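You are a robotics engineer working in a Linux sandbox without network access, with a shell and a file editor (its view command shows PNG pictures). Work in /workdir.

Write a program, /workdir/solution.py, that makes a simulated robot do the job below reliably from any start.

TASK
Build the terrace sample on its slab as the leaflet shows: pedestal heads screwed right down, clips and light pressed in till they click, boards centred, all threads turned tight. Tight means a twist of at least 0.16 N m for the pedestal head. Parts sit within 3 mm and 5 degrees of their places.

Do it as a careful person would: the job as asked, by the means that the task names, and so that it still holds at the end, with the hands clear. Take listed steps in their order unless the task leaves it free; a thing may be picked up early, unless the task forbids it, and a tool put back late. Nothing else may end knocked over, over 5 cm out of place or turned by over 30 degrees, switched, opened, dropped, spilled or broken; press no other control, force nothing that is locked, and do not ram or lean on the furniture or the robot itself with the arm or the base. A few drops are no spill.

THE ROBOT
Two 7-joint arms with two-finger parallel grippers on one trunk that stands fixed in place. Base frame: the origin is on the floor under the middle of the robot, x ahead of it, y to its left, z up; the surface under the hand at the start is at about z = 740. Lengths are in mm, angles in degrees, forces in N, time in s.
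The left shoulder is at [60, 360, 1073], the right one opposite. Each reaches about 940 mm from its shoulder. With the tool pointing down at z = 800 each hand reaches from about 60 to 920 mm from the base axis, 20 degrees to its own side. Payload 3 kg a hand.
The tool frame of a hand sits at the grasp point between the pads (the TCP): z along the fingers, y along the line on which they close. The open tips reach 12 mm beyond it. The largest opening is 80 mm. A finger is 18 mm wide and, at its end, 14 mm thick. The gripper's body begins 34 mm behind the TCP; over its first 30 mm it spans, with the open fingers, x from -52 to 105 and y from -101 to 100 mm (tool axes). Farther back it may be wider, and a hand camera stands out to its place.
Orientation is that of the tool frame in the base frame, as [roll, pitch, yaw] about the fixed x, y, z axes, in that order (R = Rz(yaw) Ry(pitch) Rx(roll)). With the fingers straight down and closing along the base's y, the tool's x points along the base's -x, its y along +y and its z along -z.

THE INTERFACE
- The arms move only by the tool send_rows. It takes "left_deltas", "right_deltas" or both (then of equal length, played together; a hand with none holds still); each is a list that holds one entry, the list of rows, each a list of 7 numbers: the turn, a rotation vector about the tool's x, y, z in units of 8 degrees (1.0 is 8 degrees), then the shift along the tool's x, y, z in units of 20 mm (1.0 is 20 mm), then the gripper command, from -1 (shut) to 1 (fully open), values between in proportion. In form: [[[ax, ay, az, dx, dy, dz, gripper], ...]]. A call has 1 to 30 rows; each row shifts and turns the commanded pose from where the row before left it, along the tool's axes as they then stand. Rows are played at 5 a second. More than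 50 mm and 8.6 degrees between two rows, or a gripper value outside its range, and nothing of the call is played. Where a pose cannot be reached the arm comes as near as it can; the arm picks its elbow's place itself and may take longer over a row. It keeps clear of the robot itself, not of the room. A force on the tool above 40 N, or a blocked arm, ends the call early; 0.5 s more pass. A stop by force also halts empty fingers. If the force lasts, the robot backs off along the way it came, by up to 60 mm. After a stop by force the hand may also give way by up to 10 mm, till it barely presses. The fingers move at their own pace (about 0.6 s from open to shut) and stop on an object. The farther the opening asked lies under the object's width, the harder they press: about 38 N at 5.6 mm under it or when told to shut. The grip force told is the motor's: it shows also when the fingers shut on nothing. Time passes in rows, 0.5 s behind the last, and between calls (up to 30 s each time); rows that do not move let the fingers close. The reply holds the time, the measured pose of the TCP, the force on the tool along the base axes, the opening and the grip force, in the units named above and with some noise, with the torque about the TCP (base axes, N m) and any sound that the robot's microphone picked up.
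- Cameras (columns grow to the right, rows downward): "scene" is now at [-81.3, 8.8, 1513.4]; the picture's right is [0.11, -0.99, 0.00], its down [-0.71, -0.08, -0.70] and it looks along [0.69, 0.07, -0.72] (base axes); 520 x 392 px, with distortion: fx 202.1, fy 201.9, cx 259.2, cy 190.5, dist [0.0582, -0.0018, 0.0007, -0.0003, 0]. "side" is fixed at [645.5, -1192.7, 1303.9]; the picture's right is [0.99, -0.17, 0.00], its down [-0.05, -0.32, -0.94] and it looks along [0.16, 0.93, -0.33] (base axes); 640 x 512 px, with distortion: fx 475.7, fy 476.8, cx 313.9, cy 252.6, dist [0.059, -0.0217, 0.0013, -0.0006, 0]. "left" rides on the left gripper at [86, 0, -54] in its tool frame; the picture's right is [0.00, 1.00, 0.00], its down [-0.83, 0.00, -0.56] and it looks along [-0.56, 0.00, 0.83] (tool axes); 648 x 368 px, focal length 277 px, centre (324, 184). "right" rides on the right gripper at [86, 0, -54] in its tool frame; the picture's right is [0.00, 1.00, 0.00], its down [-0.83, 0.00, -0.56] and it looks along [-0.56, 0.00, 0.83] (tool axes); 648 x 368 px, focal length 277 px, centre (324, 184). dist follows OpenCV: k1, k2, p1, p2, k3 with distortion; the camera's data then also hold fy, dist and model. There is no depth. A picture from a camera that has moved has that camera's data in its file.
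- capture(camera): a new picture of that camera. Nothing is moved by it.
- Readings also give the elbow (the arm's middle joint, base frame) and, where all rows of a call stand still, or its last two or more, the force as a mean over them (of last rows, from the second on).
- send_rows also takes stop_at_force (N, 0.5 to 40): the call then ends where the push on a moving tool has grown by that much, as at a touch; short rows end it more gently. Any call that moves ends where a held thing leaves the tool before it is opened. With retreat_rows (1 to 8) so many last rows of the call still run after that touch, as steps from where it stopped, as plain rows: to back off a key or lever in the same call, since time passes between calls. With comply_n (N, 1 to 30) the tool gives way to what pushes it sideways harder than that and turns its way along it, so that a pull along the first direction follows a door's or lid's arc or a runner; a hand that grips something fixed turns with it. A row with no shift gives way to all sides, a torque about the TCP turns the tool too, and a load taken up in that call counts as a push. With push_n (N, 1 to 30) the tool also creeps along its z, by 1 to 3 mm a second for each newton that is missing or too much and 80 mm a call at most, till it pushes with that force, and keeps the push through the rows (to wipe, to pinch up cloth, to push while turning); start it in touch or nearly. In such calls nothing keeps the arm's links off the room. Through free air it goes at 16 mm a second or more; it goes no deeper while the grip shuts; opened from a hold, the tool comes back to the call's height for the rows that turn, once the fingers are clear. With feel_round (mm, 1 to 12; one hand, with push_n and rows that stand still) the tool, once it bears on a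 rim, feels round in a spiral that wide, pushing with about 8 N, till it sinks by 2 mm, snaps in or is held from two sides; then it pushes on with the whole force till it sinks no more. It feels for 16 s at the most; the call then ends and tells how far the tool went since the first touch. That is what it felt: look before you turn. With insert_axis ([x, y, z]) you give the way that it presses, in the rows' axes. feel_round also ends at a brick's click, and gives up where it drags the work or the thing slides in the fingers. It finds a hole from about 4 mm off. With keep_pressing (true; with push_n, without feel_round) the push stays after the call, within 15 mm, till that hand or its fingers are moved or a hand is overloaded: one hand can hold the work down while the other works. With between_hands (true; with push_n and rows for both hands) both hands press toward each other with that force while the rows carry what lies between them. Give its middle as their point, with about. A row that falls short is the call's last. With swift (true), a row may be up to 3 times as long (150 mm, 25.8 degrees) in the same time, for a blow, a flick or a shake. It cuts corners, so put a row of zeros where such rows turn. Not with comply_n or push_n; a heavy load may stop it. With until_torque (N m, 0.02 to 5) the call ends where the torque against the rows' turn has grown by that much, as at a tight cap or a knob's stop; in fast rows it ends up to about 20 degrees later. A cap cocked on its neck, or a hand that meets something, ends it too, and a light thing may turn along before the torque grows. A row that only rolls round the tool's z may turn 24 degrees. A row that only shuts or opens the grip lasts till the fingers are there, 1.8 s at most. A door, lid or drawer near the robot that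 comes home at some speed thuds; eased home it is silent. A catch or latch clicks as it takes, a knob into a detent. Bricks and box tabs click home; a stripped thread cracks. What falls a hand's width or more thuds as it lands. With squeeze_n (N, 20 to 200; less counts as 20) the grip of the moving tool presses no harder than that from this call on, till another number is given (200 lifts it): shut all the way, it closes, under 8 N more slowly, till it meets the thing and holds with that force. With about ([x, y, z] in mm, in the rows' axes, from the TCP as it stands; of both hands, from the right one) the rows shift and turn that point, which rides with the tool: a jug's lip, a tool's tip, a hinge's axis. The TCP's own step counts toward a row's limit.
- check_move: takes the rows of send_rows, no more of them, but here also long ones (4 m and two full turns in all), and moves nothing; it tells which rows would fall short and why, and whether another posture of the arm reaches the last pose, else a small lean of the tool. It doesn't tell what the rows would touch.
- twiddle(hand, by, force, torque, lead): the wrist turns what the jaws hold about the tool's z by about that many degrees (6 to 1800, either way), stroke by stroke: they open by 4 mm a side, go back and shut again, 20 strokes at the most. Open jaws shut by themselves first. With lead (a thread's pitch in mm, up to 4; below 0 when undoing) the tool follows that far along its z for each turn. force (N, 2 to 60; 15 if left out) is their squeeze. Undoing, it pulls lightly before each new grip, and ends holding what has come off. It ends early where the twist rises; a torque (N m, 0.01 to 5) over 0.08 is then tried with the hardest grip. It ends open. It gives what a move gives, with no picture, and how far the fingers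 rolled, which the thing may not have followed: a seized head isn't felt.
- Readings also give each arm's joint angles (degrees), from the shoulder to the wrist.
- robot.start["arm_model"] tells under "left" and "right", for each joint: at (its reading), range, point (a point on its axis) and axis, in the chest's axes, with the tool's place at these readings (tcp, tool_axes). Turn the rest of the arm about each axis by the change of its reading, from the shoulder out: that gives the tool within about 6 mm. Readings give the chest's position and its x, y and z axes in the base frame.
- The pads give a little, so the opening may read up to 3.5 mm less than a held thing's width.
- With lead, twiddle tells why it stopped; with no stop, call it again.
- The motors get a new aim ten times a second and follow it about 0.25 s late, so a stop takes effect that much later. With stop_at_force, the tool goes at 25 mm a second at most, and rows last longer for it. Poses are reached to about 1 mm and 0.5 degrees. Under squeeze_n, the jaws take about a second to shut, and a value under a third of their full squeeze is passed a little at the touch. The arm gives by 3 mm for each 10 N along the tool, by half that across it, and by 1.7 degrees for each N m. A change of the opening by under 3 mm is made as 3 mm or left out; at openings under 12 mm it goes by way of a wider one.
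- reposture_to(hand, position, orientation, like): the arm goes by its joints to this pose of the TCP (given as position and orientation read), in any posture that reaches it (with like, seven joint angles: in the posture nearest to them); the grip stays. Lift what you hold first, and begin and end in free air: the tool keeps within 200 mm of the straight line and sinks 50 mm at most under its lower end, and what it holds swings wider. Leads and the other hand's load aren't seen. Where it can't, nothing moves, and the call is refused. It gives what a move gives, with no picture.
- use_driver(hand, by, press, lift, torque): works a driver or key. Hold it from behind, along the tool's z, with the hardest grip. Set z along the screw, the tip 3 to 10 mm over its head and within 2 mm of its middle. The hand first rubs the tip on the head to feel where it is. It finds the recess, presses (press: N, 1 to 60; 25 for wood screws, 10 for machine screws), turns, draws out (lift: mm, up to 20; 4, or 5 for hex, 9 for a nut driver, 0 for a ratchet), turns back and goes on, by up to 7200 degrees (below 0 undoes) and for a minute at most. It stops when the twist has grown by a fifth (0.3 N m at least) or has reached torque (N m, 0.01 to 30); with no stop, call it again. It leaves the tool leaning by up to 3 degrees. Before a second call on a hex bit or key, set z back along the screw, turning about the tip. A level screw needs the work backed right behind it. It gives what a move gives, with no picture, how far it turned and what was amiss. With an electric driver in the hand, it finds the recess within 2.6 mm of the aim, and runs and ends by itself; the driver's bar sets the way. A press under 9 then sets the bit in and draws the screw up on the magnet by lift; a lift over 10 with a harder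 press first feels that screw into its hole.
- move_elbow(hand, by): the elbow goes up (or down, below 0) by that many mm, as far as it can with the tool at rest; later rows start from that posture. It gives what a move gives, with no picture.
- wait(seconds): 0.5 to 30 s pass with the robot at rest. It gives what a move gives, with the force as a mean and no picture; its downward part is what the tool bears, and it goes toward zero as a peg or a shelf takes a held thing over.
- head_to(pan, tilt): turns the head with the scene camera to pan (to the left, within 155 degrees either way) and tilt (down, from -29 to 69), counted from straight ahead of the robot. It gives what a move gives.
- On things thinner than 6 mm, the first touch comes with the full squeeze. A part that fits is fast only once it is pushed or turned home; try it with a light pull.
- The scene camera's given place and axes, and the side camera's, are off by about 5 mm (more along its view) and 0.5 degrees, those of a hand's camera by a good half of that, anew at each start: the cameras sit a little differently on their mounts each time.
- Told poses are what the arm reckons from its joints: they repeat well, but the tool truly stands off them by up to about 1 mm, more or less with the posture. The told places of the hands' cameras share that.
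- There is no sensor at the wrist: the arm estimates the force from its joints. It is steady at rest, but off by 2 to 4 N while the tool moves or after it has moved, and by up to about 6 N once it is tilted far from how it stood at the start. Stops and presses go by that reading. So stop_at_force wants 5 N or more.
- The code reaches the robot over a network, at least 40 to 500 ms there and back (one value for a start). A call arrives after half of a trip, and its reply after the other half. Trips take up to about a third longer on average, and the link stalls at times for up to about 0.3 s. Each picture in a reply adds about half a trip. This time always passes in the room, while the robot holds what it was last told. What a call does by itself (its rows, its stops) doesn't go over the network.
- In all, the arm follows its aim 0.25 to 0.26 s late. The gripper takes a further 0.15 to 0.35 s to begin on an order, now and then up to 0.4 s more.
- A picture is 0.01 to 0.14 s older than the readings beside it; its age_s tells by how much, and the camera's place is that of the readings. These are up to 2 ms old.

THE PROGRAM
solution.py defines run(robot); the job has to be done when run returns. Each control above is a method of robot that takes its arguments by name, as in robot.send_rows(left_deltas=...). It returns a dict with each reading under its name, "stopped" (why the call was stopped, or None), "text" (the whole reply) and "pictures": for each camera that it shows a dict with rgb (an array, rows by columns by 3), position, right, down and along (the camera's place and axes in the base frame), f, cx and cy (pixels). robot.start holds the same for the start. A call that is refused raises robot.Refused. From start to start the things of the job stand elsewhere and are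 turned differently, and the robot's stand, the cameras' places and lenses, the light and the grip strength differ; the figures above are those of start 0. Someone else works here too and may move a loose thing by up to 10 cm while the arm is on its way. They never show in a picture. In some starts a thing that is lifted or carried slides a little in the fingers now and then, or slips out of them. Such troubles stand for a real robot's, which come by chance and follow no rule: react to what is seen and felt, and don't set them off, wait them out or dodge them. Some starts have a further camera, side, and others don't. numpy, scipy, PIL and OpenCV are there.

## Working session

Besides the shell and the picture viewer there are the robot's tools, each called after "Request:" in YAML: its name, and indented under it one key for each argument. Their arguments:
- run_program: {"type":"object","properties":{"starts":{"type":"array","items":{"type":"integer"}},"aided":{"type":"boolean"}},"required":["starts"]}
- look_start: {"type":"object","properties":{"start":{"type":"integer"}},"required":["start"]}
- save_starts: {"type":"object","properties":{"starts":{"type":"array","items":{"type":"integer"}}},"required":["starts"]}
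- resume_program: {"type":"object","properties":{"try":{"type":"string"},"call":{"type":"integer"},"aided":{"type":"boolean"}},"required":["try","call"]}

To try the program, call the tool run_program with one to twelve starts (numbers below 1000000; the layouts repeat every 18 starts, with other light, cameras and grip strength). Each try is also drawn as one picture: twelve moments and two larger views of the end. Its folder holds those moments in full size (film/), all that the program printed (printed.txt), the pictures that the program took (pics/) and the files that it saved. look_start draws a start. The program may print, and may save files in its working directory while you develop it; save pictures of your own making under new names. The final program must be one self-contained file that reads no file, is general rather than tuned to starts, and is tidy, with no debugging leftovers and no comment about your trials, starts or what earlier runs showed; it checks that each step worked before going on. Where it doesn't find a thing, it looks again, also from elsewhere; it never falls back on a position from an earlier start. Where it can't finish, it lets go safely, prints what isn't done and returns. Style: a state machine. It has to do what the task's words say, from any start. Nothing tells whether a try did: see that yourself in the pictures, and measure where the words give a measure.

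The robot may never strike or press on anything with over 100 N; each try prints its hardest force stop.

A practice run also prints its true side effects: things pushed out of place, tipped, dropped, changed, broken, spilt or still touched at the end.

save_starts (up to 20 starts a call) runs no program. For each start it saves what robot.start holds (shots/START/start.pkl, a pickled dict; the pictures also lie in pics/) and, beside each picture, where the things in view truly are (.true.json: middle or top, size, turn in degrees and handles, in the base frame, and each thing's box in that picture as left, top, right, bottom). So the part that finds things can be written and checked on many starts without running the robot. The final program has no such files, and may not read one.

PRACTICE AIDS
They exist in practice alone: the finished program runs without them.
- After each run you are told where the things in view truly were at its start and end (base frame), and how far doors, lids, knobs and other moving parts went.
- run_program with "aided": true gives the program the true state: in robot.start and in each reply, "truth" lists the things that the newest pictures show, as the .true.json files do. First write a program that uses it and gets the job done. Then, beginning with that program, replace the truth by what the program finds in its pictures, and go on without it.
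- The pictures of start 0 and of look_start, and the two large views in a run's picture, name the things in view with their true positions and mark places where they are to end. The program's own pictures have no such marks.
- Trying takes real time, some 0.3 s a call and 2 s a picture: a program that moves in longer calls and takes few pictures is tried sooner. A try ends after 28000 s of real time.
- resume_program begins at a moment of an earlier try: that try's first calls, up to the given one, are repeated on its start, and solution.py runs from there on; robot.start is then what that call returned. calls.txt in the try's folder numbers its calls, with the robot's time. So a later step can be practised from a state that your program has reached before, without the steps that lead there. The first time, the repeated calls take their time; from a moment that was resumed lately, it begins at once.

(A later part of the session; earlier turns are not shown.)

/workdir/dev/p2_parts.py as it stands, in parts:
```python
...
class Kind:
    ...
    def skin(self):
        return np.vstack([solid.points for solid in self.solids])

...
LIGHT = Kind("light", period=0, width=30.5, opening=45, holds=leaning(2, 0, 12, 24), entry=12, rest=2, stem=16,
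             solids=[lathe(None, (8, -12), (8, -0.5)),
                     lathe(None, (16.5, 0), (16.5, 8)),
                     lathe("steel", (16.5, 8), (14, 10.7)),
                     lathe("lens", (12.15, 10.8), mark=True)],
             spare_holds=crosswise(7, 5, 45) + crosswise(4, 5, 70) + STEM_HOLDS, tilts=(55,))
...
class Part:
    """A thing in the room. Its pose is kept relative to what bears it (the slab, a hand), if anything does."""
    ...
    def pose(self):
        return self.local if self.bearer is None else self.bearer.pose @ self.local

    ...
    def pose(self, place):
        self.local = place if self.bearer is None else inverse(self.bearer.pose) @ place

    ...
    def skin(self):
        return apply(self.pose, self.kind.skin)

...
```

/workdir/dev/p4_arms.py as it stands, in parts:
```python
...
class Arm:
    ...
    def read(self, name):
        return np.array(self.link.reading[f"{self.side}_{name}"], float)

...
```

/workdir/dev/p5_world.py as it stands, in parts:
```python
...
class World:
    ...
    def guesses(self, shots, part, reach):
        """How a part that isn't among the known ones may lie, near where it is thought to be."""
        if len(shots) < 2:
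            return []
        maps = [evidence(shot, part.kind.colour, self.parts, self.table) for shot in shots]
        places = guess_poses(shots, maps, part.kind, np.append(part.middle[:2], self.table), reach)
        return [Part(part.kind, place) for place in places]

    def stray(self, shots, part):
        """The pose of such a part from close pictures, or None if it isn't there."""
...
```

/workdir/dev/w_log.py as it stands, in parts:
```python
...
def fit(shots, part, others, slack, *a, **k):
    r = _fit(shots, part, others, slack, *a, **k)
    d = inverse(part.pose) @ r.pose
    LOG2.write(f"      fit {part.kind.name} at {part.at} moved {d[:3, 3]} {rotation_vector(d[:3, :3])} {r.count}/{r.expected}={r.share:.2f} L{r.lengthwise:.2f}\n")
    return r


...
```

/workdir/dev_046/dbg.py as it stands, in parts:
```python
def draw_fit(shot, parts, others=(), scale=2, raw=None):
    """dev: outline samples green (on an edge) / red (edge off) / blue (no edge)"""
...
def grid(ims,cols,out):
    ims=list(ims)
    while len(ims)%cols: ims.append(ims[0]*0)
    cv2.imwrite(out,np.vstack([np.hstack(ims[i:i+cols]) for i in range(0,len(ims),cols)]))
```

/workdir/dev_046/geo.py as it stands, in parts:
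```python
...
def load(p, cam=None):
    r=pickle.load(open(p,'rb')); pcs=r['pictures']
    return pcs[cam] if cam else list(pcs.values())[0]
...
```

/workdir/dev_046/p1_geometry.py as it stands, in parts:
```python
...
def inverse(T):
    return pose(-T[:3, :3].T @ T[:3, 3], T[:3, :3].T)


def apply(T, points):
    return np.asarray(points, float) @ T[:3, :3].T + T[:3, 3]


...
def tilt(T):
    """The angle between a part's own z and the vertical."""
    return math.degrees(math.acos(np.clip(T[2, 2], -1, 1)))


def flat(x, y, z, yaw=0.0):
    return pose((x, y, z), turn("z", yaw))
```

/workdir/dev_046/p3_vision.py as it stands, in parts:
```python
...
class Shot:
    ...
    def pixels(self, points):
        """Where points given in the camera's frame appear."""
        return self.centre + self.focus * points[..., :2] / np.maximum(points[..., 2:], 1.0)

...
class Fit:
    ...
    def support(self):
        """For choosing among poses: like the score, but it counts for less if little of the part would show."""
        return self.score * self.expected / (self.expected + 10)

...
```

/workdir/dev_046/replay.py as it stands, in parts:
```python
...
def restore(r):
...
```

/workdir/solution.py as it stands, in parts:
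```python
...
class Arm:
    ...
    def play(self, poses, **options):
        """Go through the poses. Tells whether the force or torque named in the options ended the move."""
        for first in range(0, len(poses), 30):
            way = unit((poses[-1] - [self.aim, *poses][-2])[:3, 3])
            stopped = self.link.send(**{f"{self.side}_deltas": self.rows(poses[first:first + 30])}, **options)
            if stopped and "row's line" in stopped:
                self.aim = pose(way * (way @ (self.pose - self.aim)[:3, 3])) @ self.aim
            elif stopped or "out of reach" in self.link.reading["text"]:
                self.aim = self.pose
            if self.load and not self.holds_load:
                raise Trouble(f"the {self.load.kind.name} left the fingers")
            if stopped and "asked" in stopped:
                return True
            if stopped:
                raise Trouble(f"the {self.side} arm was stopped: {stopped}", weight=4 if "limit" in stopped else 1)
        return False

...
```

View /workdir/runs/052_start257/film.png

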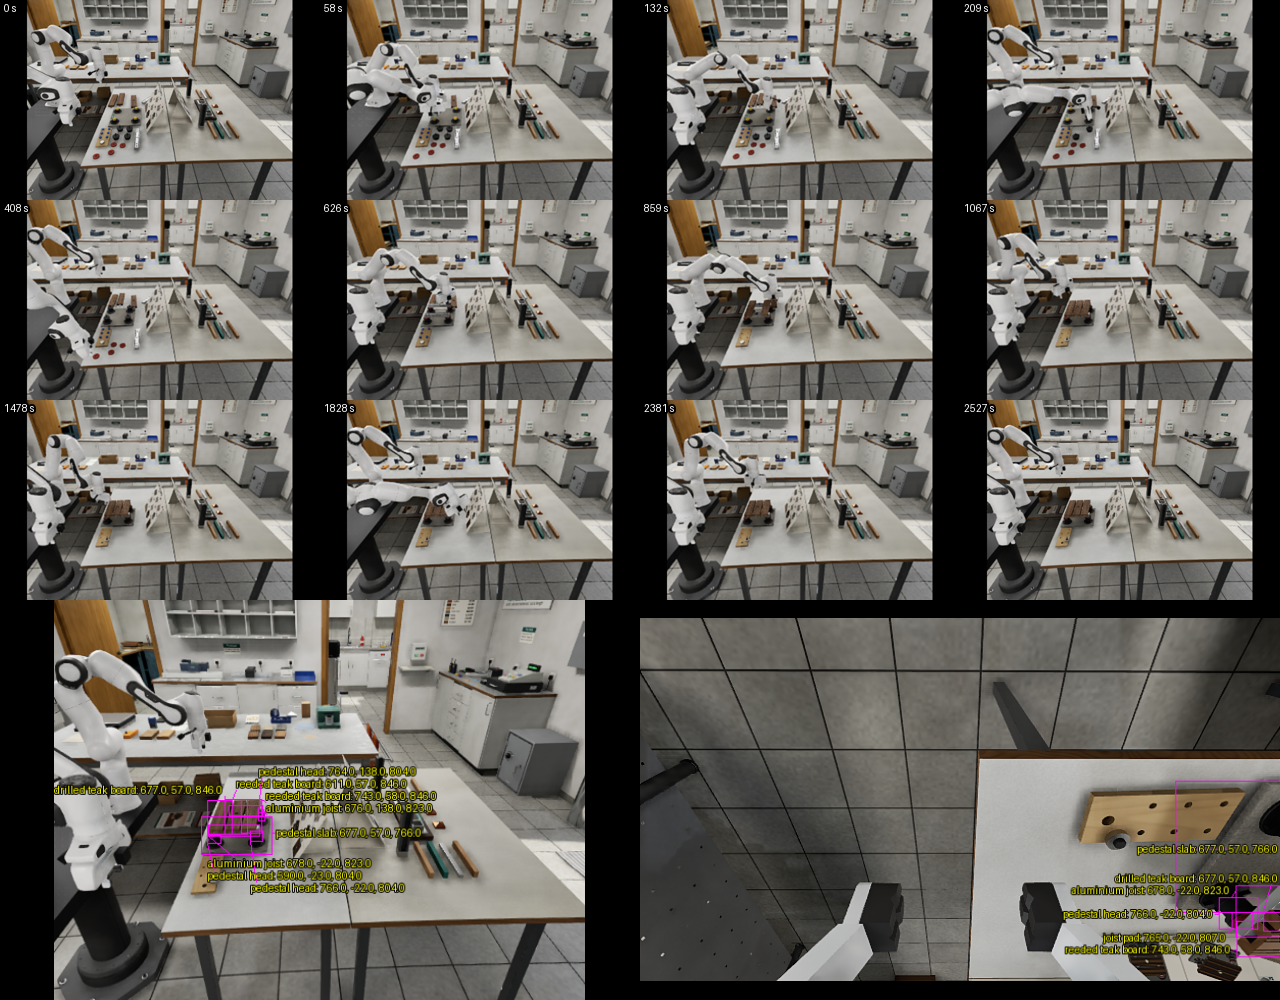

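```bash
cd /workdir && cat dev/p3_vision.py
```

```text
# ---------------------------------------------------------------- seeing

CAMERA = np.array([86.0, 0.0, -54.0])       # a hand camera's place and line of sight in the tool frame
SIGHT = np.array([-0.5613, 0.0, 0.8277])

# For each colour: the mix of red, green and blue that drops across its outline, and the least drop that counts.
CONTRAST = {"dark": ((-1 / 3, -1 / 3, -1 / 3), 0.10), "strip": ((-1 / 3, -1 / 3, -1 / 3), 0.08),
            "hole": ((1 / 3, 1 / 3, 1 / 3), 0.06), "lens": ((1 / 3, 1 / 3, 1 / 3), 0.08),
            "red": ((0.93, -1.07, -0.07), 0.08), "blue": ((-0.57, -0.57, 0.93), 0.10), "yellow": ((0, 1, -1), 0.15),
            "green": ((-1, 1, 0), 0.07), "wood": ((0.9, -0.1, -1.1), 0.05), "tan": ((1, 0, -1), 0.08),
            "steel": ((-1, 0, 1), 0.06)}
# Red less green and green less blue, over the brightness.
HUES = {"grey": (0, 0), "red": (0.85, 0.1), "blue": (-0.33, -0.7), "yellow": (0.18, 0.68), "green": (-0.35, 0.03),
        "wood": (0.27, 0.19), "tan": (0.15, 0.26)}
UNDECIDED = 0.4     # what a hidden pixel counts for


class Shot:
    """A picture from a hand's camera, scaled so that the table is white."""

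    def __init__(self, picture, mount=np.eye(4)):
        rgb = picture["rgb"].astype(np.float32)
        light = rgb.mean(2)
        grey = np.ptp(rgb, axis=2) < 0.28 * light
        grey &= light >= np.median(light[grey])
        self.rgb = rgb / np.median(rgb[grey], axis=0)
        axes = np.column_stack([picture["right"], picture["down"], picture["along"]])
        self.told = pose(picture["position"], Rotation.from_matrix(axes).as_matrix())
        self.camera = self.told @ mount
        self.focus, self.centre = picture["f"], np.array([picture["cx"], picture["cy"]]) - 0.5
        self.fingers = []       # the hand's own fingers, which hide things
        self.contrasts = {}

    def pixels(self, points):
        """Where points given in the camera's frame appear."""
        return self.centre + self.focus * points[..., :2] / np.maximum(points[..., 2:], 1.0)

    def sample(self, image, points, outside):
        """What an image of this picture's size holds at a grid of points given in the base frame."""
        where = np.float32(self.pixels(apply(inverse(self.camera), points)))
        return cv2.remap(image, where, None, cv2.INTER_NEAREST, borderValue=outside)

    def contrast(self, colour):
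        if colour not in self.contrasts:
            self.contrasts[colour] = self.rgb @ np.float32(CONTRAST[colour][0])
        return self.contrasts[colour]

    def mask(self, colour):
        """How much each pixel looks like that colour, from 0 to 1."""
        rgb = cv2.GaussianBlur(self.rgb, (0, 0), 0.7)
        light = rgb.mean(2)
        hue = -np.diff(rgb, axis=2) / (light[..., None] + 0.1)
        nearest = np.argmin([((hue - centre) ** 2).sum(2) for centre in HUES.values()], axis=0)
        named = {name: nearest == index for index, name in enumerate(HUES)}
        if colour == "strip":
            around = cv2.morphologyEx(light, cv2.MORPH_CLOSE, np.ones((11, 11)))
            return np.float32(np.clip((0.86 - light / (around + 0.05)) / 0.25, 0, 1) * named["grey"])
        if colour == "lens":
            around = cv2.morphologyEx(light, cv2.MORPH_OPEN, np.ones((41, 41)))
            return np.float32((light > 1.2 * around) & (light > 0.75) & named["grey"])
        if colour == "dark":
            return np.float32(np.clip((0.68 - light) / 0.2, 0, 1) * named["grey"])
        return np.float32(named[colour])


def spot(shot, kind, level):
    """Likely poses of parts of a kind that lie flat at that height, the likeliest first."""
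    grain, corner, size = 2.0, np.array([380.0, -660.0]), (350, 660)
    marks = [solid for solid in kind.solids if solid.mark]
    ground = np.stack(np.meshgrid(*(corner[k] + grain * np.arange(size[k]) for k in (0, 1)), indexing="ij"), -1)
    half = int(max(np.linalg.norm(solid.points[:, :2], axis=1).max() for solid in marks) / grain) + 6

    def draw(canvas, points, value):
        cv2.fillConvexPoly(canvas, cv2.convexHull(np.int32(16 * points[:, ::-1])), value, shift=4)

    plans = {}
    for solid in marks:
        if solid.colour not in plans:
            heights = np.full((*size, 1), level + solid.top)
            where = np.float32(shot.pixels(apply(inverse(shot.camera), np.dstack([ground, heights]))))
            plans[solid.colour] = cv2.remap(shot.mask(solid.colour), where[..., 0], where[..., 1], cv2.INTER_LINEAR)
    yaws = np.arange(-kind.period / 2, kind.period / 2, 3.0) if kind.period else [0.0]
    best, best_yaw = np.zeros(size, np.float32), np.zeros(size)
    for yaw in yaws:
        score = 0
        for colour, plan in plans.items():
            inside = np.zeros((2 * half + 1, 2 * half + 1), np.float32)
            for solid in marks:
                if solid.colour == colour:
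                    draw(inside, (solid.points @ turn("z", yaw).T)[:, :2] / grain + half, 1)
            around = cv2.dilate(inside, np.ones((9, 9))) - inside
            score += cv2.filter2D(plan, -1, inside / inside.sum() - 0.6 * around / around.sum()) / len(plans)
        best_yaw[score > best] = yaw
        best = np.maximum(best, score)
    found = []
    while best.max() > 0.35 and len(found) < 14:
        index = np.unravel_index(best.argmax(), size)
        found.append(flat(*ground[index], level, best_yaw[index]))
        draw(best, (apply(found[-1], 1.3 * np.vstack([m.points for m in marks]))[:, :2] - corner) / grain, 0)
    return found


def outline(shot, points):
    """Evenly spaced points on the outline of a convex piece (camera frame), with their pixels and outward normals."""
    pixels = shot.pixels(points)
    hull = cv2.convexHull(np.float32(pixels), returnPoints=False)[:, 0]
    hull = np.append(hull, hull[0])
    sides = np.diff(pixels[hull], axis=0)
    lengths = np.linalg.norm(sides, axis=1) + 1e-9
    ends = np.append(0, np.cumsum(lengths))
    steps = np.linspace(0, ends[-1], int(np.clip(ends[-1] / 3.5, 12, 1200)), endpoint=False)
    side = np.searchsorted(ends, steps, "right") - 1
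    share = ((steps - ends[side]) / lengths[side])[:, None]
    first, second = points[hull[side]], points[hull[side + 1]]
    share = share * first[:, 2:] / (share * first[:, 2:] + (1 - share) * second[:, 2:])
    samples = first + share * (second - first)
    return samples, shot.pixels(samples), sides[side, ::-1] * (1, -1) / lengths[side, None]


def visible_outlines(shot, camera, sought, others):
    """The outlines of the sought parts that nothing hides, as (colour, points in the base frame, pixels, normals)."""
    pieces = []
    for index, (solids, place) in enumerate(sought + others + shot.fingers):
        eye = apply(inverse(place), camera[:3, 3])[2]
        pieces += [(place[2, 3] + abs(eye) - abs(eye - solid.top), apply(place, solid.points), solid.colour,
                    index < len(sought)) for solid in solids]
    pieces = [piece[1:] for piece in sorted(pieces, key=lambda piece: piece[0])]
    height, width = shot.rgb.shape[:2]
    front = np.full((height, width), -1, np.int16)
    drawn, to_camera = [], inverse(camera)
    for index, (points, colour, wanted) in enumerate(pieces):
        points = apply(to_camera, points)
        points = points[points[:, 2] > 20]
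        if len(points) > 3:
            cv2.fillConvexPoly(front, cv2.convexHull(np.int32(16 * shot.pixels(points))), index, shift=4)
            if wanted and colour:
                drawn.append((index, colour, points))
    colours = np.array([colour or "" for _, colour, _ in pieces] + [""])
    for index, colour, points in drawn:
        samples, pixels, normals = outline(shot, points)
        keep = ((pixels > 5) & (pixels < (width - 6, height - 6))).all(1)
        samples, pixels, normals = samples[keep], pixels[keep], normals[keep]
        inside, outside = (front[tuple(np.rint(pixels + step * normals).astype(int).T[::-1])] for step in (-1, 3))
        keep = (inside == index) & (outside < index) & (colours[outside] != colour)
        if keep.any():
            yield colour, apply(camera, samples[keep]), pixels[keep], normals[keep]


def find_edges(shot, colour, pixels, normals, reach):
    """The offsets along the normals to the strongest nearby edge of that colour, and where there is one."""
    image = shot.contrast(colour)
    steps = np.arange(-reach - 2, reach + 2.01, 0.5)
    profile = 0
    for aside in (-1, 0, 1):
        where = np.float32((pixels + aside * normals[:, ::-1] * (-1, 1))[:, None] + steps[:, None] * normals[:, None])
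        profile += cv2.remap(image, where[..., 0], where[..., 1], cv2.INTER_LINEAR, borderMode=cv2.BORDER_REPLICATE) / 3
    smooth = (profile[:, :-2] + profile[:, 1:-1] + profile[:, 2:]) / 3
    drop = smooth[:, :-4] - smooth[:, 4:]
    if colour in ("hole", "lens"):
        drop = abs(drop)
    before, here, after, steps = drop[:, :-2], drop[:, 1:-1], drop[:, 2:], steps[4:-4]
    peaks = here * (here >= before) * (here > after)
    best = np.arange(len(pixels)), np.argmax(peaks * np.exp(-0.5 * (steps / (reach + 1)) ** 2), axis=1)
    bend = np.minimum(before[best] - 2 * here[best] + after[best], -1e-6)
    return steps[best[1]] + 0.25 * (before[best] - after[best]) / bend, peaks[best] > CONTRAST[colour][1]


def match_outlines(shot, camera, sought, others, reach):
    """The visible outline points, the edge pixels found for them, their normals, and which of them have an edge."""
    rows = [np.zeros((0, 8))]
    for colour, points, pixels, normals in visible_outlines(shot, camera, sought, others):
        offsets, seen = find_edges(shot, colour, pixels, normals, max(2, round(reach)))
        rows.append(np.column_stack([points, pixels + (offsets * seen)[:, None] * normals, normals, seen]))
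    points, edges, normals, seen = np.hsplit(np.vstack(rows), (3, 5, 7))
    return points, edges, normals, seen[:, 0] > 0


@dataclass
class Fit:
    kind: Kind
    pose: np.ndarray
    mount: np.ndarray           # the correction found for the camera's place
    expected: int               # how many outline points should show
    count: int = 0              # how many of them lie on an edge
    lengthwise: float = 0.0     # the share on an edge among those that fix the part along its length

    @property
    def share(self):
        return self.count / max(self.expected, 1)

    @property
    def score(self):
        return self.share + self.lengthwise

    def support(self):
        """For choosing among poses: like the score, but it counts for less if little of the part would show."""
        return self.score * self.expected / (self.expected + 10)

    @property
    def good(self):
        return self.share > self.kind.proof and self.lengthwise > 0.35 and self.count >= 10

    @property
    def convincing(self):
        """Good enough to believe in a part that wasn't known to be there."""
        return self.good and self.score > (1.6 if self.kind is JOIST else 1.1) and (self.count > 60 or not self.kind.period)


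def fit(shots, part, others, slack, reach=10, riders=(), mount_slack=(0,) * 6):
    """Move a part, with what rides on it, till its outlines lie on the pictures' edges.

    slack: how far it may be off along and about its own axes. mount_slack: the same for the camera on its hand.
    """
    start = part.pose
    members = [(member.kind.solids, inverse(start) @ member.pose) for member in (part, *riders)]
    others = [(other.kind.solids, other.pose) for other in others if other is not part and other not in riders]
    slack = np.array([*slack, *mount_slack], float)
    free = np.eye(12)[slack > 0] * slack
    x = np.zeros(12)

    def misses(x):
        """How far each outline point lies from its edge, along the normal and along the outline."""
        gaps = np.vstack([shot.pixels(apply(inverse(shot.camera @ twist(x[6:])) @ start @ twist(x[:6]), points)) - edges
                          for shot, points, edges in matches])
        return (gaps * normals).sum(1), (gaps * normals[:, ::-1] * (-1, 1)).sum(1)

    for reach in (reach, 0.6 * reach, 0.35 * reach, 2, 2):
        place, matches, normals, seen = start @ twist(x[:6]), [], [], []
        sought = [(solids, place @ local) for solids, local in members]
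        for shot in shots:
            points, edges, outward, found = match_outlines(shot, shot.camera @ twist(x[6:]), sought, others, reach)
            matches.append((shot, apply(inverse(place), points), edges))
            normals.append(outward)
            seen.append(found)
        normals, seen = np.vstack(normals), np.concatenate(seen)
        if seen.sum() < 6:
            return Fit(part.kind, start, np.eye(4), len(seen))
        for _ in range(2):
            miss = misses(x)[0]
            slopes = np.column_stack([(misses(x + 1e-3 * step)[0] - miss) * 1e3 for step in free])
            weighted = slopes.T * seen * 150 / (seen.sum() + 50) / (1 + (miss / max(0.5, reach / 4)) ** 2)
            pull = x[slack > 0] / slack[slack > 0]
            x = x - np.linalg.solve(weighted @ slopes + np.eye(len(free)), weighted @ miss + pull) @ free
    on_edge = seen & (abs(misses(x)[0]) < 1.2)
    across, along = np.subtract(misses(x + np.eye(12)[0]), misses(x)) ** 2
    fixing = across / (across + along + 1e-9) > 0.3
    lengthwise = (on_edge & fixing).sum() / max(fixing.sum(), 4)
    return Fit(part.kind, start @ twist(x[:6]), twist(x[6:]), len(seen), int(on_edge.sum()), lengthwise)


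def evidence(shot, colour, parts, table):
    """How much each pixel speaks for an unknown thing of that colour. Where known things may hide one, it is undecided."""
    alike, tall = np.zeros((2, *shot.rgb.shape[:2]), np.float32)
    for solids, place in [(part.kind.solids, part.pose) for part in parts] + shot.fingers:
        for solid in solids:
            points = apply(inverse(shot.camera) @ place, solid.points)
            if (points[:, 2] > 20).sum() > 3:
                hull = cv2.convexHull(np.int32(shot.pixels(points[points[:, 2] > 20])))
                if place[2, 3] + solid.top > table + 30:
                    cv2.fillConvexPoly(tall, hull, UNDECIDED)
                if (solid.colour or "dark") == colour and (solid.colour or place[2, 3] > table + 30):
                    cv2.fillConvexPoly(alike, hull, 1 - UNDECIDED)
    values = np.maximum(shot.mask(colour) * (1 - cv2.dilate(alike, np.ones((7, 7)))), tall)
    return np.pad(cv2.GaussianBlur(values, (0, 0), 1.2), 1, constant_values=UNDECIDED)


def guess_poses(shots, maps, kind, around, reach):
    """Poses near a place, however tilted, in which a part fills out what the maps show; the likeliest first.

    Many random poses are each improved by random steps, which get smaller from round to round.
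    """
    def cover(points):
        for shot, values in zip(shots, maps):
            pixels = np.rint(shot.pixels(apply(inverse(shot.camera), points))).astype(int) + 1
            yield values[pixels[..., 1].clip(0, values.shape[0] - 1), pixels[..., 0].clip(0, values.shape[1] - 1)]

    def in_range(points):
        near = (abs(points - around) < (reach, reach, 130)).all(-1)
        return near & (points[..., 0] > TABLE_X[0]) & (points[..., 0] < TABLE_X[1])

    chance, tries, steps = np.random.default_rng(0), 200, 10
    model = np.vstack([solid.points for solid in kind.solids if solid.colour == kind.colour])
    centre, extent = model.mean(0), np.ptp(model, axis=0).clip(15)
    model = chance.choice(model, 80) - centre
    model = np.vstack([model, model * (1 + 12 / extent)])
    cloud = around + chance.uniform((-reach, -reach, 0), (reach, reach, 130), (200000, 3))
    odds = np.prod(list(cover(cloud)), axis=0, dtype=float) ** 3 * in_range(cloud) + 1e-12
    middles = chance.choice(cloud, tries, p=odds / odds.sum())
    steepest = 180 if kind.tilts else 45 if kind.period else 90
    turns = Rotation.from_euler("ZYZ", chance.uniform(0, (360, steepest, 360), (tries, 3)), degrees=True).as_matrix()
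    for spread in np.geomspace(1, 0.06, 24):
        moves = chance.normal(size=(2, tries, steps, 3)) * spread * chance.random((2, tries, steps, 1))
        moves[:, :, 0] = 0
        middles = middles[:, None] + (moves[0] * extent / 2) @ turns.transpose(0, 2, 1)
        turns = turns[:, None] @ Rotation.from_rotvec(moves[1].reshape(-1, 3)).as_matrix().reshape(tries, steps, 3, 3)
        points = middles[:, :, None] + model @ turns.transpose(0, 1, 3, 2)
        inner, outer = np.mean(list(cover(points)), axis=0).reshape(tries, steps, 2, -1).mean(3).transpose(2, 0, 1)
        sunk = (around[2] - points[:, :, :80, 2].min(2)).clip(0)
        barred = ~in_range(middles) | (turns[..., 2, 2] < math.cos(math.radians(steepest)))
        scores = inner - 0.5 * outer - 0.02 * sunk - barred
        best = np.arange(tries), scores.argmax(1)
        middles, turns, scores = middles[best], turns[best], scores[best]
    found = []
    for index in np.argsort(-scores):
        place = pose(middles[index], turns[index]) @ pose(-centre)
        if scores[index] > 0.25 and all(norm((place - other)[:3, 2:] * (20, 1)) > 12 for other in found):
            found.append(place)
    return found
```

```bash
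cd /workdir && ls dev && cat dev/picload.py && python3 - <<'E'
import pickle, numpy as np, cv2
rec=pickle.load(open('runs/052_start257/shots.pkl','rb'))
P=np.array([640,-235,750.])
out=[]
for i,r in enumerate(rec):
    if r['call']<536: continue
    p=r['pic']; d=P-np.array(p['position']); z=d@np.array(p['along']); u=p['cx']+p['f']*(d@np.array(p['right']))/z; v=p['cy']+p['f']*(d@np.array(p['down']))/z
    if 40<u<608 and 40<v<328 and z<330: out.append((z,i,u,v))
out.sort(); tiles=[]
for z,i,u,v in out[:24:2]:
    im=cv2.imdecode(np.frombuffer(rec[i]['pic']['rgb'],np.uint8),1)[...,::-1]
    t=cv2.resize(np.ascontiguousarray(im[int(v)-40:int(v)+40,int(u)-40:int(u)+40]),None,fx=3.5,fy=3.5,interpolation=cv2.INTER_CUBIC); cv2.putText(t,f'{i} {z:.0f}',(3,15),0,0.5,(0,0,255),1); tiles.append(t)
while len(tiles)%4: tiles.append(tiles[0]*0)
cv2.imwrite('tmp/v.png',np.vstack([np.hstack(tiles[i:i+4]) for i in range(0,len(tiles),4)]))
E
```

```text
audit.py
build.py
caps.sh
dbg.py
e1.py
e2.py
e3.py
e4.py
e5.py
e6.py
e7.py
e8.py
ed.py
ends.py
fallen_cases.txt
fallen_test.py
geo.py
jobload.py
l2.sh
lg.sh
lib0.py
lib1.py
ls.sh
mock.py
mockall.sh
mont.py
p1_geometry.py
p2_parts.py
p3_vision.py
p4_arms.py
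p5_world.py
p6_job.py
picload.py
replay.py
show.py
vis0.py
w_log.py
exec(open('/workdir/dev/jobload.py').read())
import json
def shot_of(run,name,arm,width):
    j=json.load(open(f'/workdir/runs/{run}/pics/{name}.json')); j['rgb']=cv2.imread(f'/workdir/runs/{run}/pics/{name}.png')[...,::-1]
    shot=Shot(j,arm.mount)
    fingers = [block(None, xs, ys, -zs) for xs, ys, zs in gripper_boxes(width)[FINGER_BOXES]]
    shot.tool=shot.told @ inverse(arm.camera_seat)
    shot.fingers = [(fingers, shot.tool @ pose(axes=DOWN))]
    return shot
def draw(shot,parts,others):
    im=np.uint8(np.clip(shot.rgb*170,0,255))[...,::-1]; im=cv2.resize(im,None,fx=1.2,fy=1.2)
    for c,p,px,n in visible_outlines(shot,shot.camera,[(q.kind.solids,q.pose) for q in parts],[(q.kind.solids,q.pose) for q in others]):
        for u in px: cv2.circle(im,tuple(np.int32(u*1.2+.5)),1,(0,255,0),-1)
    return im
```

View /workdir/tmp/v.png

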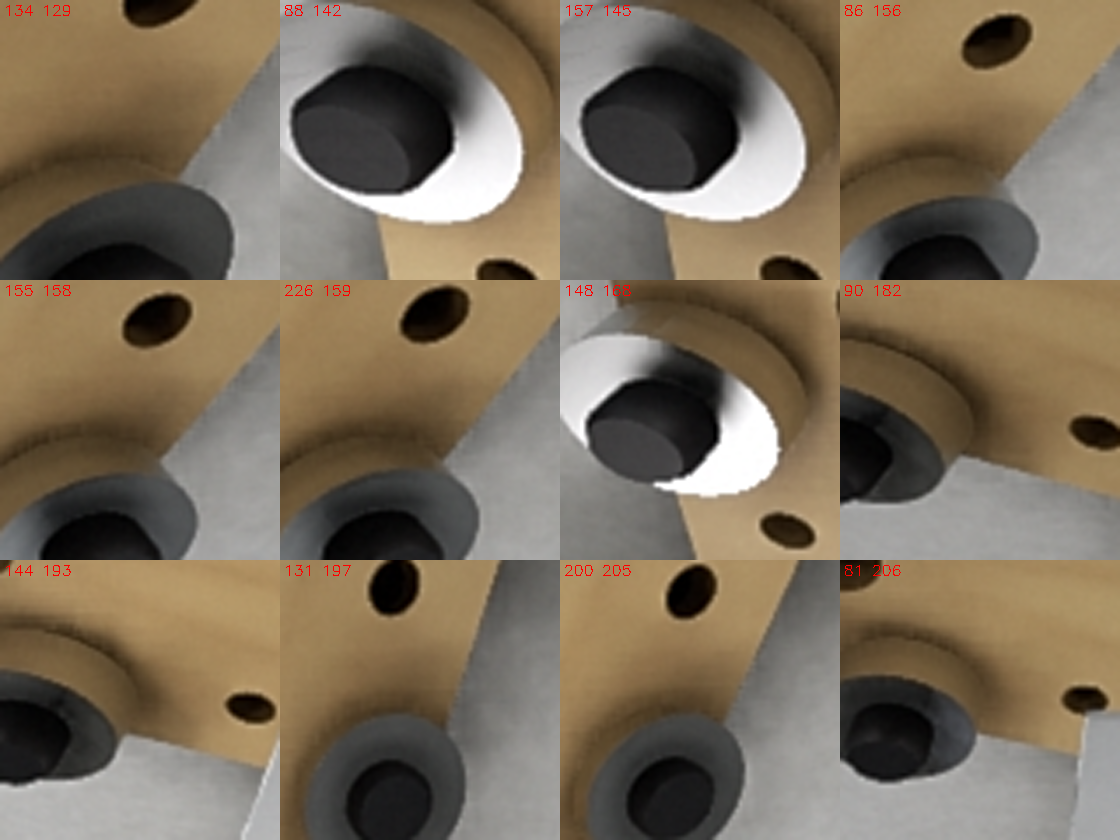

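```bash
cd /workdir && for d in runs/0{2,3,4}*; do if [ -f $d/printed.txt ] && ! grep -q "^DROPS = {[0-9']" $d/solution.py 2>/dev/null && ! grep -q "^RESUME = '" $d/solution.py; then echo "$d $(grep -hE 'left the fingers' $d/printed.txt | sed -E 's/: the /:/; s/ left the fingers//' | tr '\n' ' ') $(grep -h 'Not done' $d/printed.txt | cut -c1-30)"; fi; done | awk '{n++} NF>1{print} END{print n}'
```

```text
runs/022_start108 CARRY:board  
runs/026_start119 CARRY:board  Not done: board, board, drille
runs/026_start120 CARRY:pad  
runs/026_start121 CARRY:pad  Not done: board, board, drille
runs/026_start123 CARRY:board  Not done: board, drilled board
runs/026_start125 CARRY:clip  
runs/036_start207  Not done: joist, joist, clip, 
runs/036_start208 CARRY:joist  
runs/038_start205 CARRY:board LOWER:light  
runs/039_start212  Not done: clip, board, board, 
runs/039_start213 CARRY:joist  
runs/040_start234 CARRY:pad CARRY:light  
runs/040_start237 CARRY:drilled board  
runs/040_start238 CARRY:pad  
runs/041_start241 CARRY:board  Not done: board, board, drille
runs/041_start245 CARRY:joist  
runs/041_start251 GRASP:joist  
runs/041_start252 CARRY:head GRASP:joist  
runs/046_start253 LOWER:pad CARRY:drilled board  
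runs/046_start255 CARRY:head CARRY:pad  
runs/046_start259 CARRY:pad CARRY:pad  
runs/046_start262 CARRY:joist  
runs/046_start263 CARRY:head  Not done: clip, board, board, 
runs/047_start258 CARRY:pad CARRY:pad CARRY:pad CARRY:board  
runs/047_start263 GRASP:joist  
86
```

```bash
cd /workdir && cat dev/jobload.py; cat dev/fallen_test.py; cat dev/fallen_cases.txt
```

```text
"""load a saved job: job = load(RUN, CALL, STATE)"""
import glob, pickle, sys, time, io
exec(''.join(open(f).read() for f in sorted(glob.glob('/workdir/dev/p[0-9]_*.py'))) + open('/workdir/dev/w_log.py').read())
fit = _fit
def load(run, call, state):
    saves = pickle.load(open(f'/workdir/runs/{run}/saves.pkl', 'rb'))
    job = Job.__new__(Job); job.lost = None; job.link = None; load_job(job, saves[call, state])
    job.world.slab_home = job.__dict__.get('slab_home', getattr(job.world, 'slab_home', None)); return job
def why(job, part, goal):
    w = job.world; kind = part.kind
    for arm in job.arms:
        for hold in [*kind.holds, *kind.spare_holds]:
            tool = hold.tool(kind.opening); out = []
            for place, obst in ((part.pose, w.obstacles(part)), (goal, w.obstacles(part))):
                rows = []
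                floor = apply(place, kind.skin)[:, 2].min() + 0.7 if tilt(place) > 2.5 else -math.inf
                for a in kind.turns:
                    T = place @ spin('z', a) @ tool
                    if tilt(T) < 180 - STEEPEST: continue
                    ok = [lowest_point(T, kind.opening, FINGER_BOXES) >= floor, arm.spare_reach(T) > 0 and abs(arm.swing(T)) < WRIST_SWING - 12]
                    rows.append((all(ok), round(w.room(T, kind.opening, obst), 1), ok, int(180 - tilt(T))))
                out.append(max(rows, default=None))
            if out[0]: print(arm.side, round(hold.height, 1), hold.pitch, out)
exec(open('/workdir/dev/replay.py').read())
from functools import lru_cache
DEBUG = len(sys.argv) > 1
R = lru_cache(None)(records)
CASES = eval(open('/workdir/dev/fallen_cases.txt').read())
def load(case):
    run, calls, kind, around, reach, true = case
    rs = [next(r for r in R(run) if r['call'] >= c) for c in calls]
    got = [restore(r) for r in rs]
    return [g[0] for g in got], got[-1][1], KINDS[kind], rs
if 'fallen_test' in sys.argv[0]:
    pick = [int(a) for a in sys.argv[1:]] or range(len(CASES)); ims = []
    for i in pick:
        case = CASES[i]; shots, w, kind, rs = load(case); t = time.time()
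        part = Part(kind, flat(*case[3], w.table)); place = w.stray(shots, part) if case[4] < 100 else None
        if case[4] >= 100:
            g = w.guesses(shots, part, 190); print(i, kind.name, 'far', [np.int32(q.middle).tolist() for k, q in enumerate(g) if all(norm(q.middle - o.middle) > 45 for o in g[:k])][:4], 'true', case[5]); continue
        if place is None: print(i, kind.name, 'NONE', 'true', case[5], '%.1fs' % (time.time() - t)); continue
        part.pose = place; s = part.skin; r = fit(shots, part, w.parts, (0.01,) * 3 + (0,) * 3, 2)
        print(i, kind.name, (s.max(0) + s.min(0)) / 2, 'tilt %.0f' % tilt(place), 'low %.1f' % (s[:, 2].min() - w.table), 'share %.2f' % r.share, 'true', case[5], '%.1fs' % (time.time() - t))
        for sh in shots[:3]:
            im = draw_fit(sh, [part], scale=1); u, v = sh.pixels(apply(inverse(sh.camera), part.middle)); H, W = im.shape[:2]
            u, v = W - u, H - v; h = 40 if kind.size[0] < 12 else 70 if kind.size[0] < 50 else 150
            ims.append(cv2.resize(cv2.getRectSubPix(im, (2 * h, 2 * h), (float(u), float(v))), (140, 140)))
    if ims: grid(ims, 9, '/workdir/tmp/v.png')
[('015_start9', (45, 47, 49), 'head', (747, -25), 190, (727, -99, 0)),
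 ('015_start9', (156, 158, 160), 'head', (770, -28), 190, (847, -96, 132)),
 ('015_start9', (258, 260, 262), 'head', (663, 82), 190, (697, 29, 0)),
 ('015_start9', (378, 380, 382), 'head', (698, 65), 190, (837, -95, 132)),
 ('015_start9', (391, 393, 395), 'head', (837, -95), 60, (837, -95, 132)),
 ('015_start9', (403, 405, 407), 'head', (837, -95), 60, (837, -95, 132)),
 ('015_start9', (57, 59, 61), 'head', (640, -230), 190, (727, -99, 0)),
 ('014_start9', (314, 316, 318), 'clip', (632, -111), 190, (672, -82, 90)),
 ('014_start9', (320, 322, 324), 'clip', (672, -82), 60, (672, -82, 90)),
 ('016_start9', (51, 53, 55), 'head', (731, -96), 60, (731, -97, 71)),
 ('016_start9', (109, 111, 113), 'head', (771, -28), 190, (775, -93, 0)),
 ('016_start9', (115, 117, 119), 'head', (775, -93), 60, (775, -93, 0)),
 ('019_start9', (281, 283, 285), 'joist', (808, -143), 190, (861, -201, 0)),
 ('019_start9', (287, 289, 291), 'joist', (861, -201), 60, (861, -201, 0)),
 ('019_start9', (304, 306, 308), 'joist', (712, 27), 190, (736, -58, 104)),
 ('019_start9', (304, 306, 308), 'joist', (736, -58), 60, (736, -58, 104)),
 ('019_start9', (310, 312, 314), 'joist', (712, 27), 60, None),
 ('019_start9', (317, 319, 321), 'joist', (712, 27), 60, None),
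 ('020_start9', (449, 451, 453), 'board', (566, 372), 60, (566, 372, 0)),
 ('020_start9', (491, 493, 495), 'board', (546, 254), 60, (546, 254, 180)),
 ('021_start9', (659, 661, 663), 'clip', (704, -101), 60, (704, -101, 180)),
 ('021_start9', (585, 587, 589), 'clip', (730, -72), 60, (730, -72, 90)),
 ('021_start9', (320, 322, 324), 'clip', (664, -156), 60, (664, -156, 53)),
]
```

```bash
cd /workdir && cat dev/replay.py && python3 - <<'E'
import pickle, numpy as np, cv2
rec=pickle.load(open('runs/052_start256/shots.pkl','rb'))
P=np.array([619,-166,766.])
out=[]
for i,r in enumerate(rec):
    if not 573<r['call']<840: continue
    p=r['pic']; d=P-np.array(p['position']); z=d@np.array(p['along']); u=p['cx']+p['f']*(d@np.array(p['right']))/z; v=p['cy']+p['f']*(d@np.array(p['down']))/z
    if 250<u<400 and 120<v<250 and z<200: out.append((z,i,u,v))
tiles=[]
for z,i,u,v in out[:18]:
    im=cv2.imdecode(np.frombuffer(rec[i]['pic']['rgb'],np.uint8),1)[...,::-1]
    t=cv2.resize(np.ascontiguousarray(im[int(v)-50:int(v)+50,int(u)-50:int(u)+50]),None,fx=2,fy=2,interpolation=cv2.INTER_CUBIC); cv2.putText(t,f"{rec[i]['call']} {z:.0f}",(3,15),0,0.5,(0,0,255),1); tiles.append(t)
while len(tiles)%6: tiles.append(tiles[0]*0)
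cv2.imwrite('tmp/v.png',np.vstack([np.hstack(tiles[i:i+6]) for i in range(0,len(tiles),6)]))
for run in ('256','257'):
    rec=pickle.load(open(f'runs/052_start{run}/shots.pkl','rb'))
    o=[]
    for r in rec:
        if 535<r['call']<850:
            p=r['pic']; pos=np.array(p['position']); al=np.array(p['along']); t=(760-pos[2])/al[2]; q=pos+t*al
            o.append(f"{r['call']}:({q[0]:.0f},{q[1]:.0f},{t:.0f})")
    print(run,' '.join(o[:30]))
E
```

```text
"""helpers to replay recorded shots: exec this file"""
import glob, pickle, sys, time
exec(''.join(open(f).read() for f in sorted(glob.glob('/workdir/dev/p[1-5]_*.py'))) + open('/workdir/dev/dbg.py').read())
np.set_printoptions(precision=1, suppress=True, linewidth=200)
KINDS = {k.name: k for k in (SLAB, BORE, *LOOSE_KINDS)}
class Hand:
    pass
def records(run): return pickle.load(open((f'/workdir/runs/{run}' if not run.startswith('mock') else f'/workdir/tmp/{run}') + '/shots.pkl', 'rb'))
def restore(r):
    pic = dict(r['pic']); pic['rgb'] = cv2.imdecode(np.frombuffer(pic['rgb'], np.uint8), 1)
    sh = Shot(pic, r['mount']); sh.raw = pic['rgb']; sh.fingers = [([block(None, b[0], b[1], -b[2]) for b in gripper_boxes(r['width'])[:8]], r['tool'] @ pose(axes=DOWN))]
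    w = World(); w.table = r['table']; arm = Arm.__new__(Arm); arm.__class__ = type('A', (Arm,), dict(pose=r['tool']))
    for name, P, b in r['parts']:
        p = Part(KINDS[name], P); w.parts.append(p)
        if name == 'slab': w.slab = p
        if b: p.pass_to(arm if b == 'arm' else w.slab)
    return sh, w, (w.parts[r['part']] if r['part'] is not None else None)
def by_call(run, call): return next(r for r in records(run) if r['call'] >= call)
256 538:(682,76,344) 541:(603,-307,151) 551:(635,-80,293) 553:(634,-94,293) 555:(647,-96,292) 557:(624,-172,156) 559:(627,-171,157) 561:(625,-169,156) 564:(622,-172,160) 576:(632,-77,292) 578:(631,-90,293) 580:(644,-93,291) 582:(618,-169,165) 584:(623,-162,165) 586:(615,-157,166) 588:(521,-146,126) 590:(516,-169,126) 592:(538,-174,126) 594:(633,-220,291) 596:(629,-234,292) 598:(642,-240,292) 600:(617,-170,163) 602:(620,-165,163) 604:(615,-160,163) 606:(519,-129,126) 608:(513,-151,125) 610:(536,-155,126) 612:(795,-261,292) 614:(791,-273,293) 616:(801,-280,293)
257 538:(638,-99,293) 540:(635,-112,293) 542:(646,-114,293) 544:(524,-94,163) 546:(522,-107,137) 548:(536,-108,163) 551:(547,-216,152) 553:(548,-218,152) 555:(550,-218,152) 557:(636,-221,291) 559:(631,-235,291) 561:(644,-240,290) 563:(536,-242,134) 565:(529,-257,133) 567:(544,-264,134) 569:(526,-142,138) 571:(524,-155,138) 573:(537,-157,138) 575:(797,-262,291) 577:(790,-275,290) 579:(803,-283,290) 581:(924,-171,155) 583:(926,-172,154) 585:(925,-169,155) 587:(996,-182,281) 589:(1079,-79,336) 591:(950,-51,275) 594:(634,51,292) 596:(632,64,293) 598:(645,67,293)
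```

View /workdir/tmp/v.png

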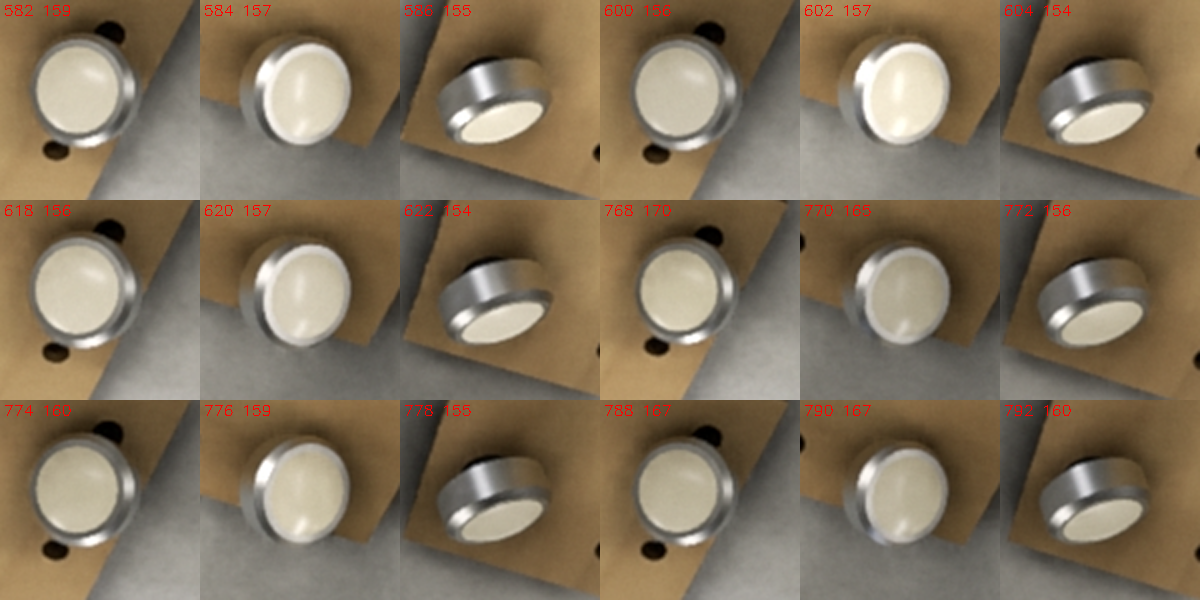

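```bash
cd /workdir && cat > tmp/lt.py <<'E'
exec(open('/workdir/dev/replay.py').read())
from functools import lru_cache
R = lru_cache(None)(records)
def load(run, calls):
    rs = [next(r for r in R(run) if r['call'] >= c) for c in calls]
    got = [restore(r) for r in rs]
    return [g[0] for g in got], got[-1][1]
if __name__=='__main__':
  ims=[]
  for run,c in [('052_start256',c) for c in (557,582,600,618,768,774,788)]:
    shots,w=load(run,(c,c+2,c+4)); part=Part(LIGHT,flat(619,-166,w.table))
    g=w.guesses(shots,part,70)[:60]; slack=(4,4,4,8,8,0)
    res=[fit(shots,q,w.parts,slack,7) for q in g]
    low=[Part(LIGHT,r.pose).skin[:,2].min()-w.table for r in res]
    order=sorted(range(len(res)),key=lambda i:-res[i].support())[:3]
    print(c,len(g),[(i,res[i].pose[:3,3],round(tilt(res[i].pose)),res[i].count,res[i].expected,round(res[i].lengthwise,2),round(low[i])) for i in order[:2]], w.stray(shots,part) is not None)
    part.pose=res[order[0]].pose
    for sh in shots:
        im = draw_fit(sh, [part], scale=1); u, v = sh.pixels(apply(inverse(sh.camera), part.middle)); H, W = im.shape[:2]
        u, v = W - u, H - v
        ims.append(cv2.resize(cv2.getRectSubPix(im, (100,100), (float(u), float(v))), (200, 200)))
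  grid(ims[:18],6,'/workdir/tmp/v.png')
E
python3 tmp/lt.py
```

```text
557 44 [(11, array([ 623.7, -169.4,  759.7]), 1, 182, 255, np.float64(0.75), 8), (0, array([ 623.9, -169.4,  759.7]), 0, 170, 257, np.float64(0.69), 8)] True
582 49 [(0, array([ 619.2, -166.2,  761.9]), 38, 128, 225, np.float64(0.51), 8), (2, array([ 619.3, -167. ,  767.2]), 60, 57, 175, np.float64(0.39), 13)] False
600 49 [(1, array([ 619.1, -166.1,  762.1]), 39, 136, 230, np.float64(0.55), 8), (2, array([ 618.7, -166.8,  766.4]), 54, 64, 198, np.float64(0.5), 13)] True
618 45 [(0, array([ 619. , -166.1,  761.8]), 38, 131, 226, np.float64(0.51), 8), (3, array([ 618.5, -166.8,  766.3]), 55, 67, 177, np.float64(0.52), 13)] False
768 48 [(7, array([ 619.6, -166.2,  762.9]), 36, 108, 223, np.float64(0.5), 9), (0, array([ 619.6, -166.3,  762.9]), 37, 113, 224, np.float64(0.42), 9)] False
774 52 [(0, array([ 619.6, -166.2,  761.3]), 29, 110, 234, np.float64(0.43), 7), (8, array([ 619.4, -165.2,  758.4]), 16, 102, 246, np.float64(0.48), 5)] False
788 58 [(5, array([ 619.6, -166. ,  762.9]), 44, 115, 212, np.float64(0.6), 9), (0, array([ 619.6, -166.1,  761.4]), 29, 109, 229, np.float64(0.47), 7)] True
```

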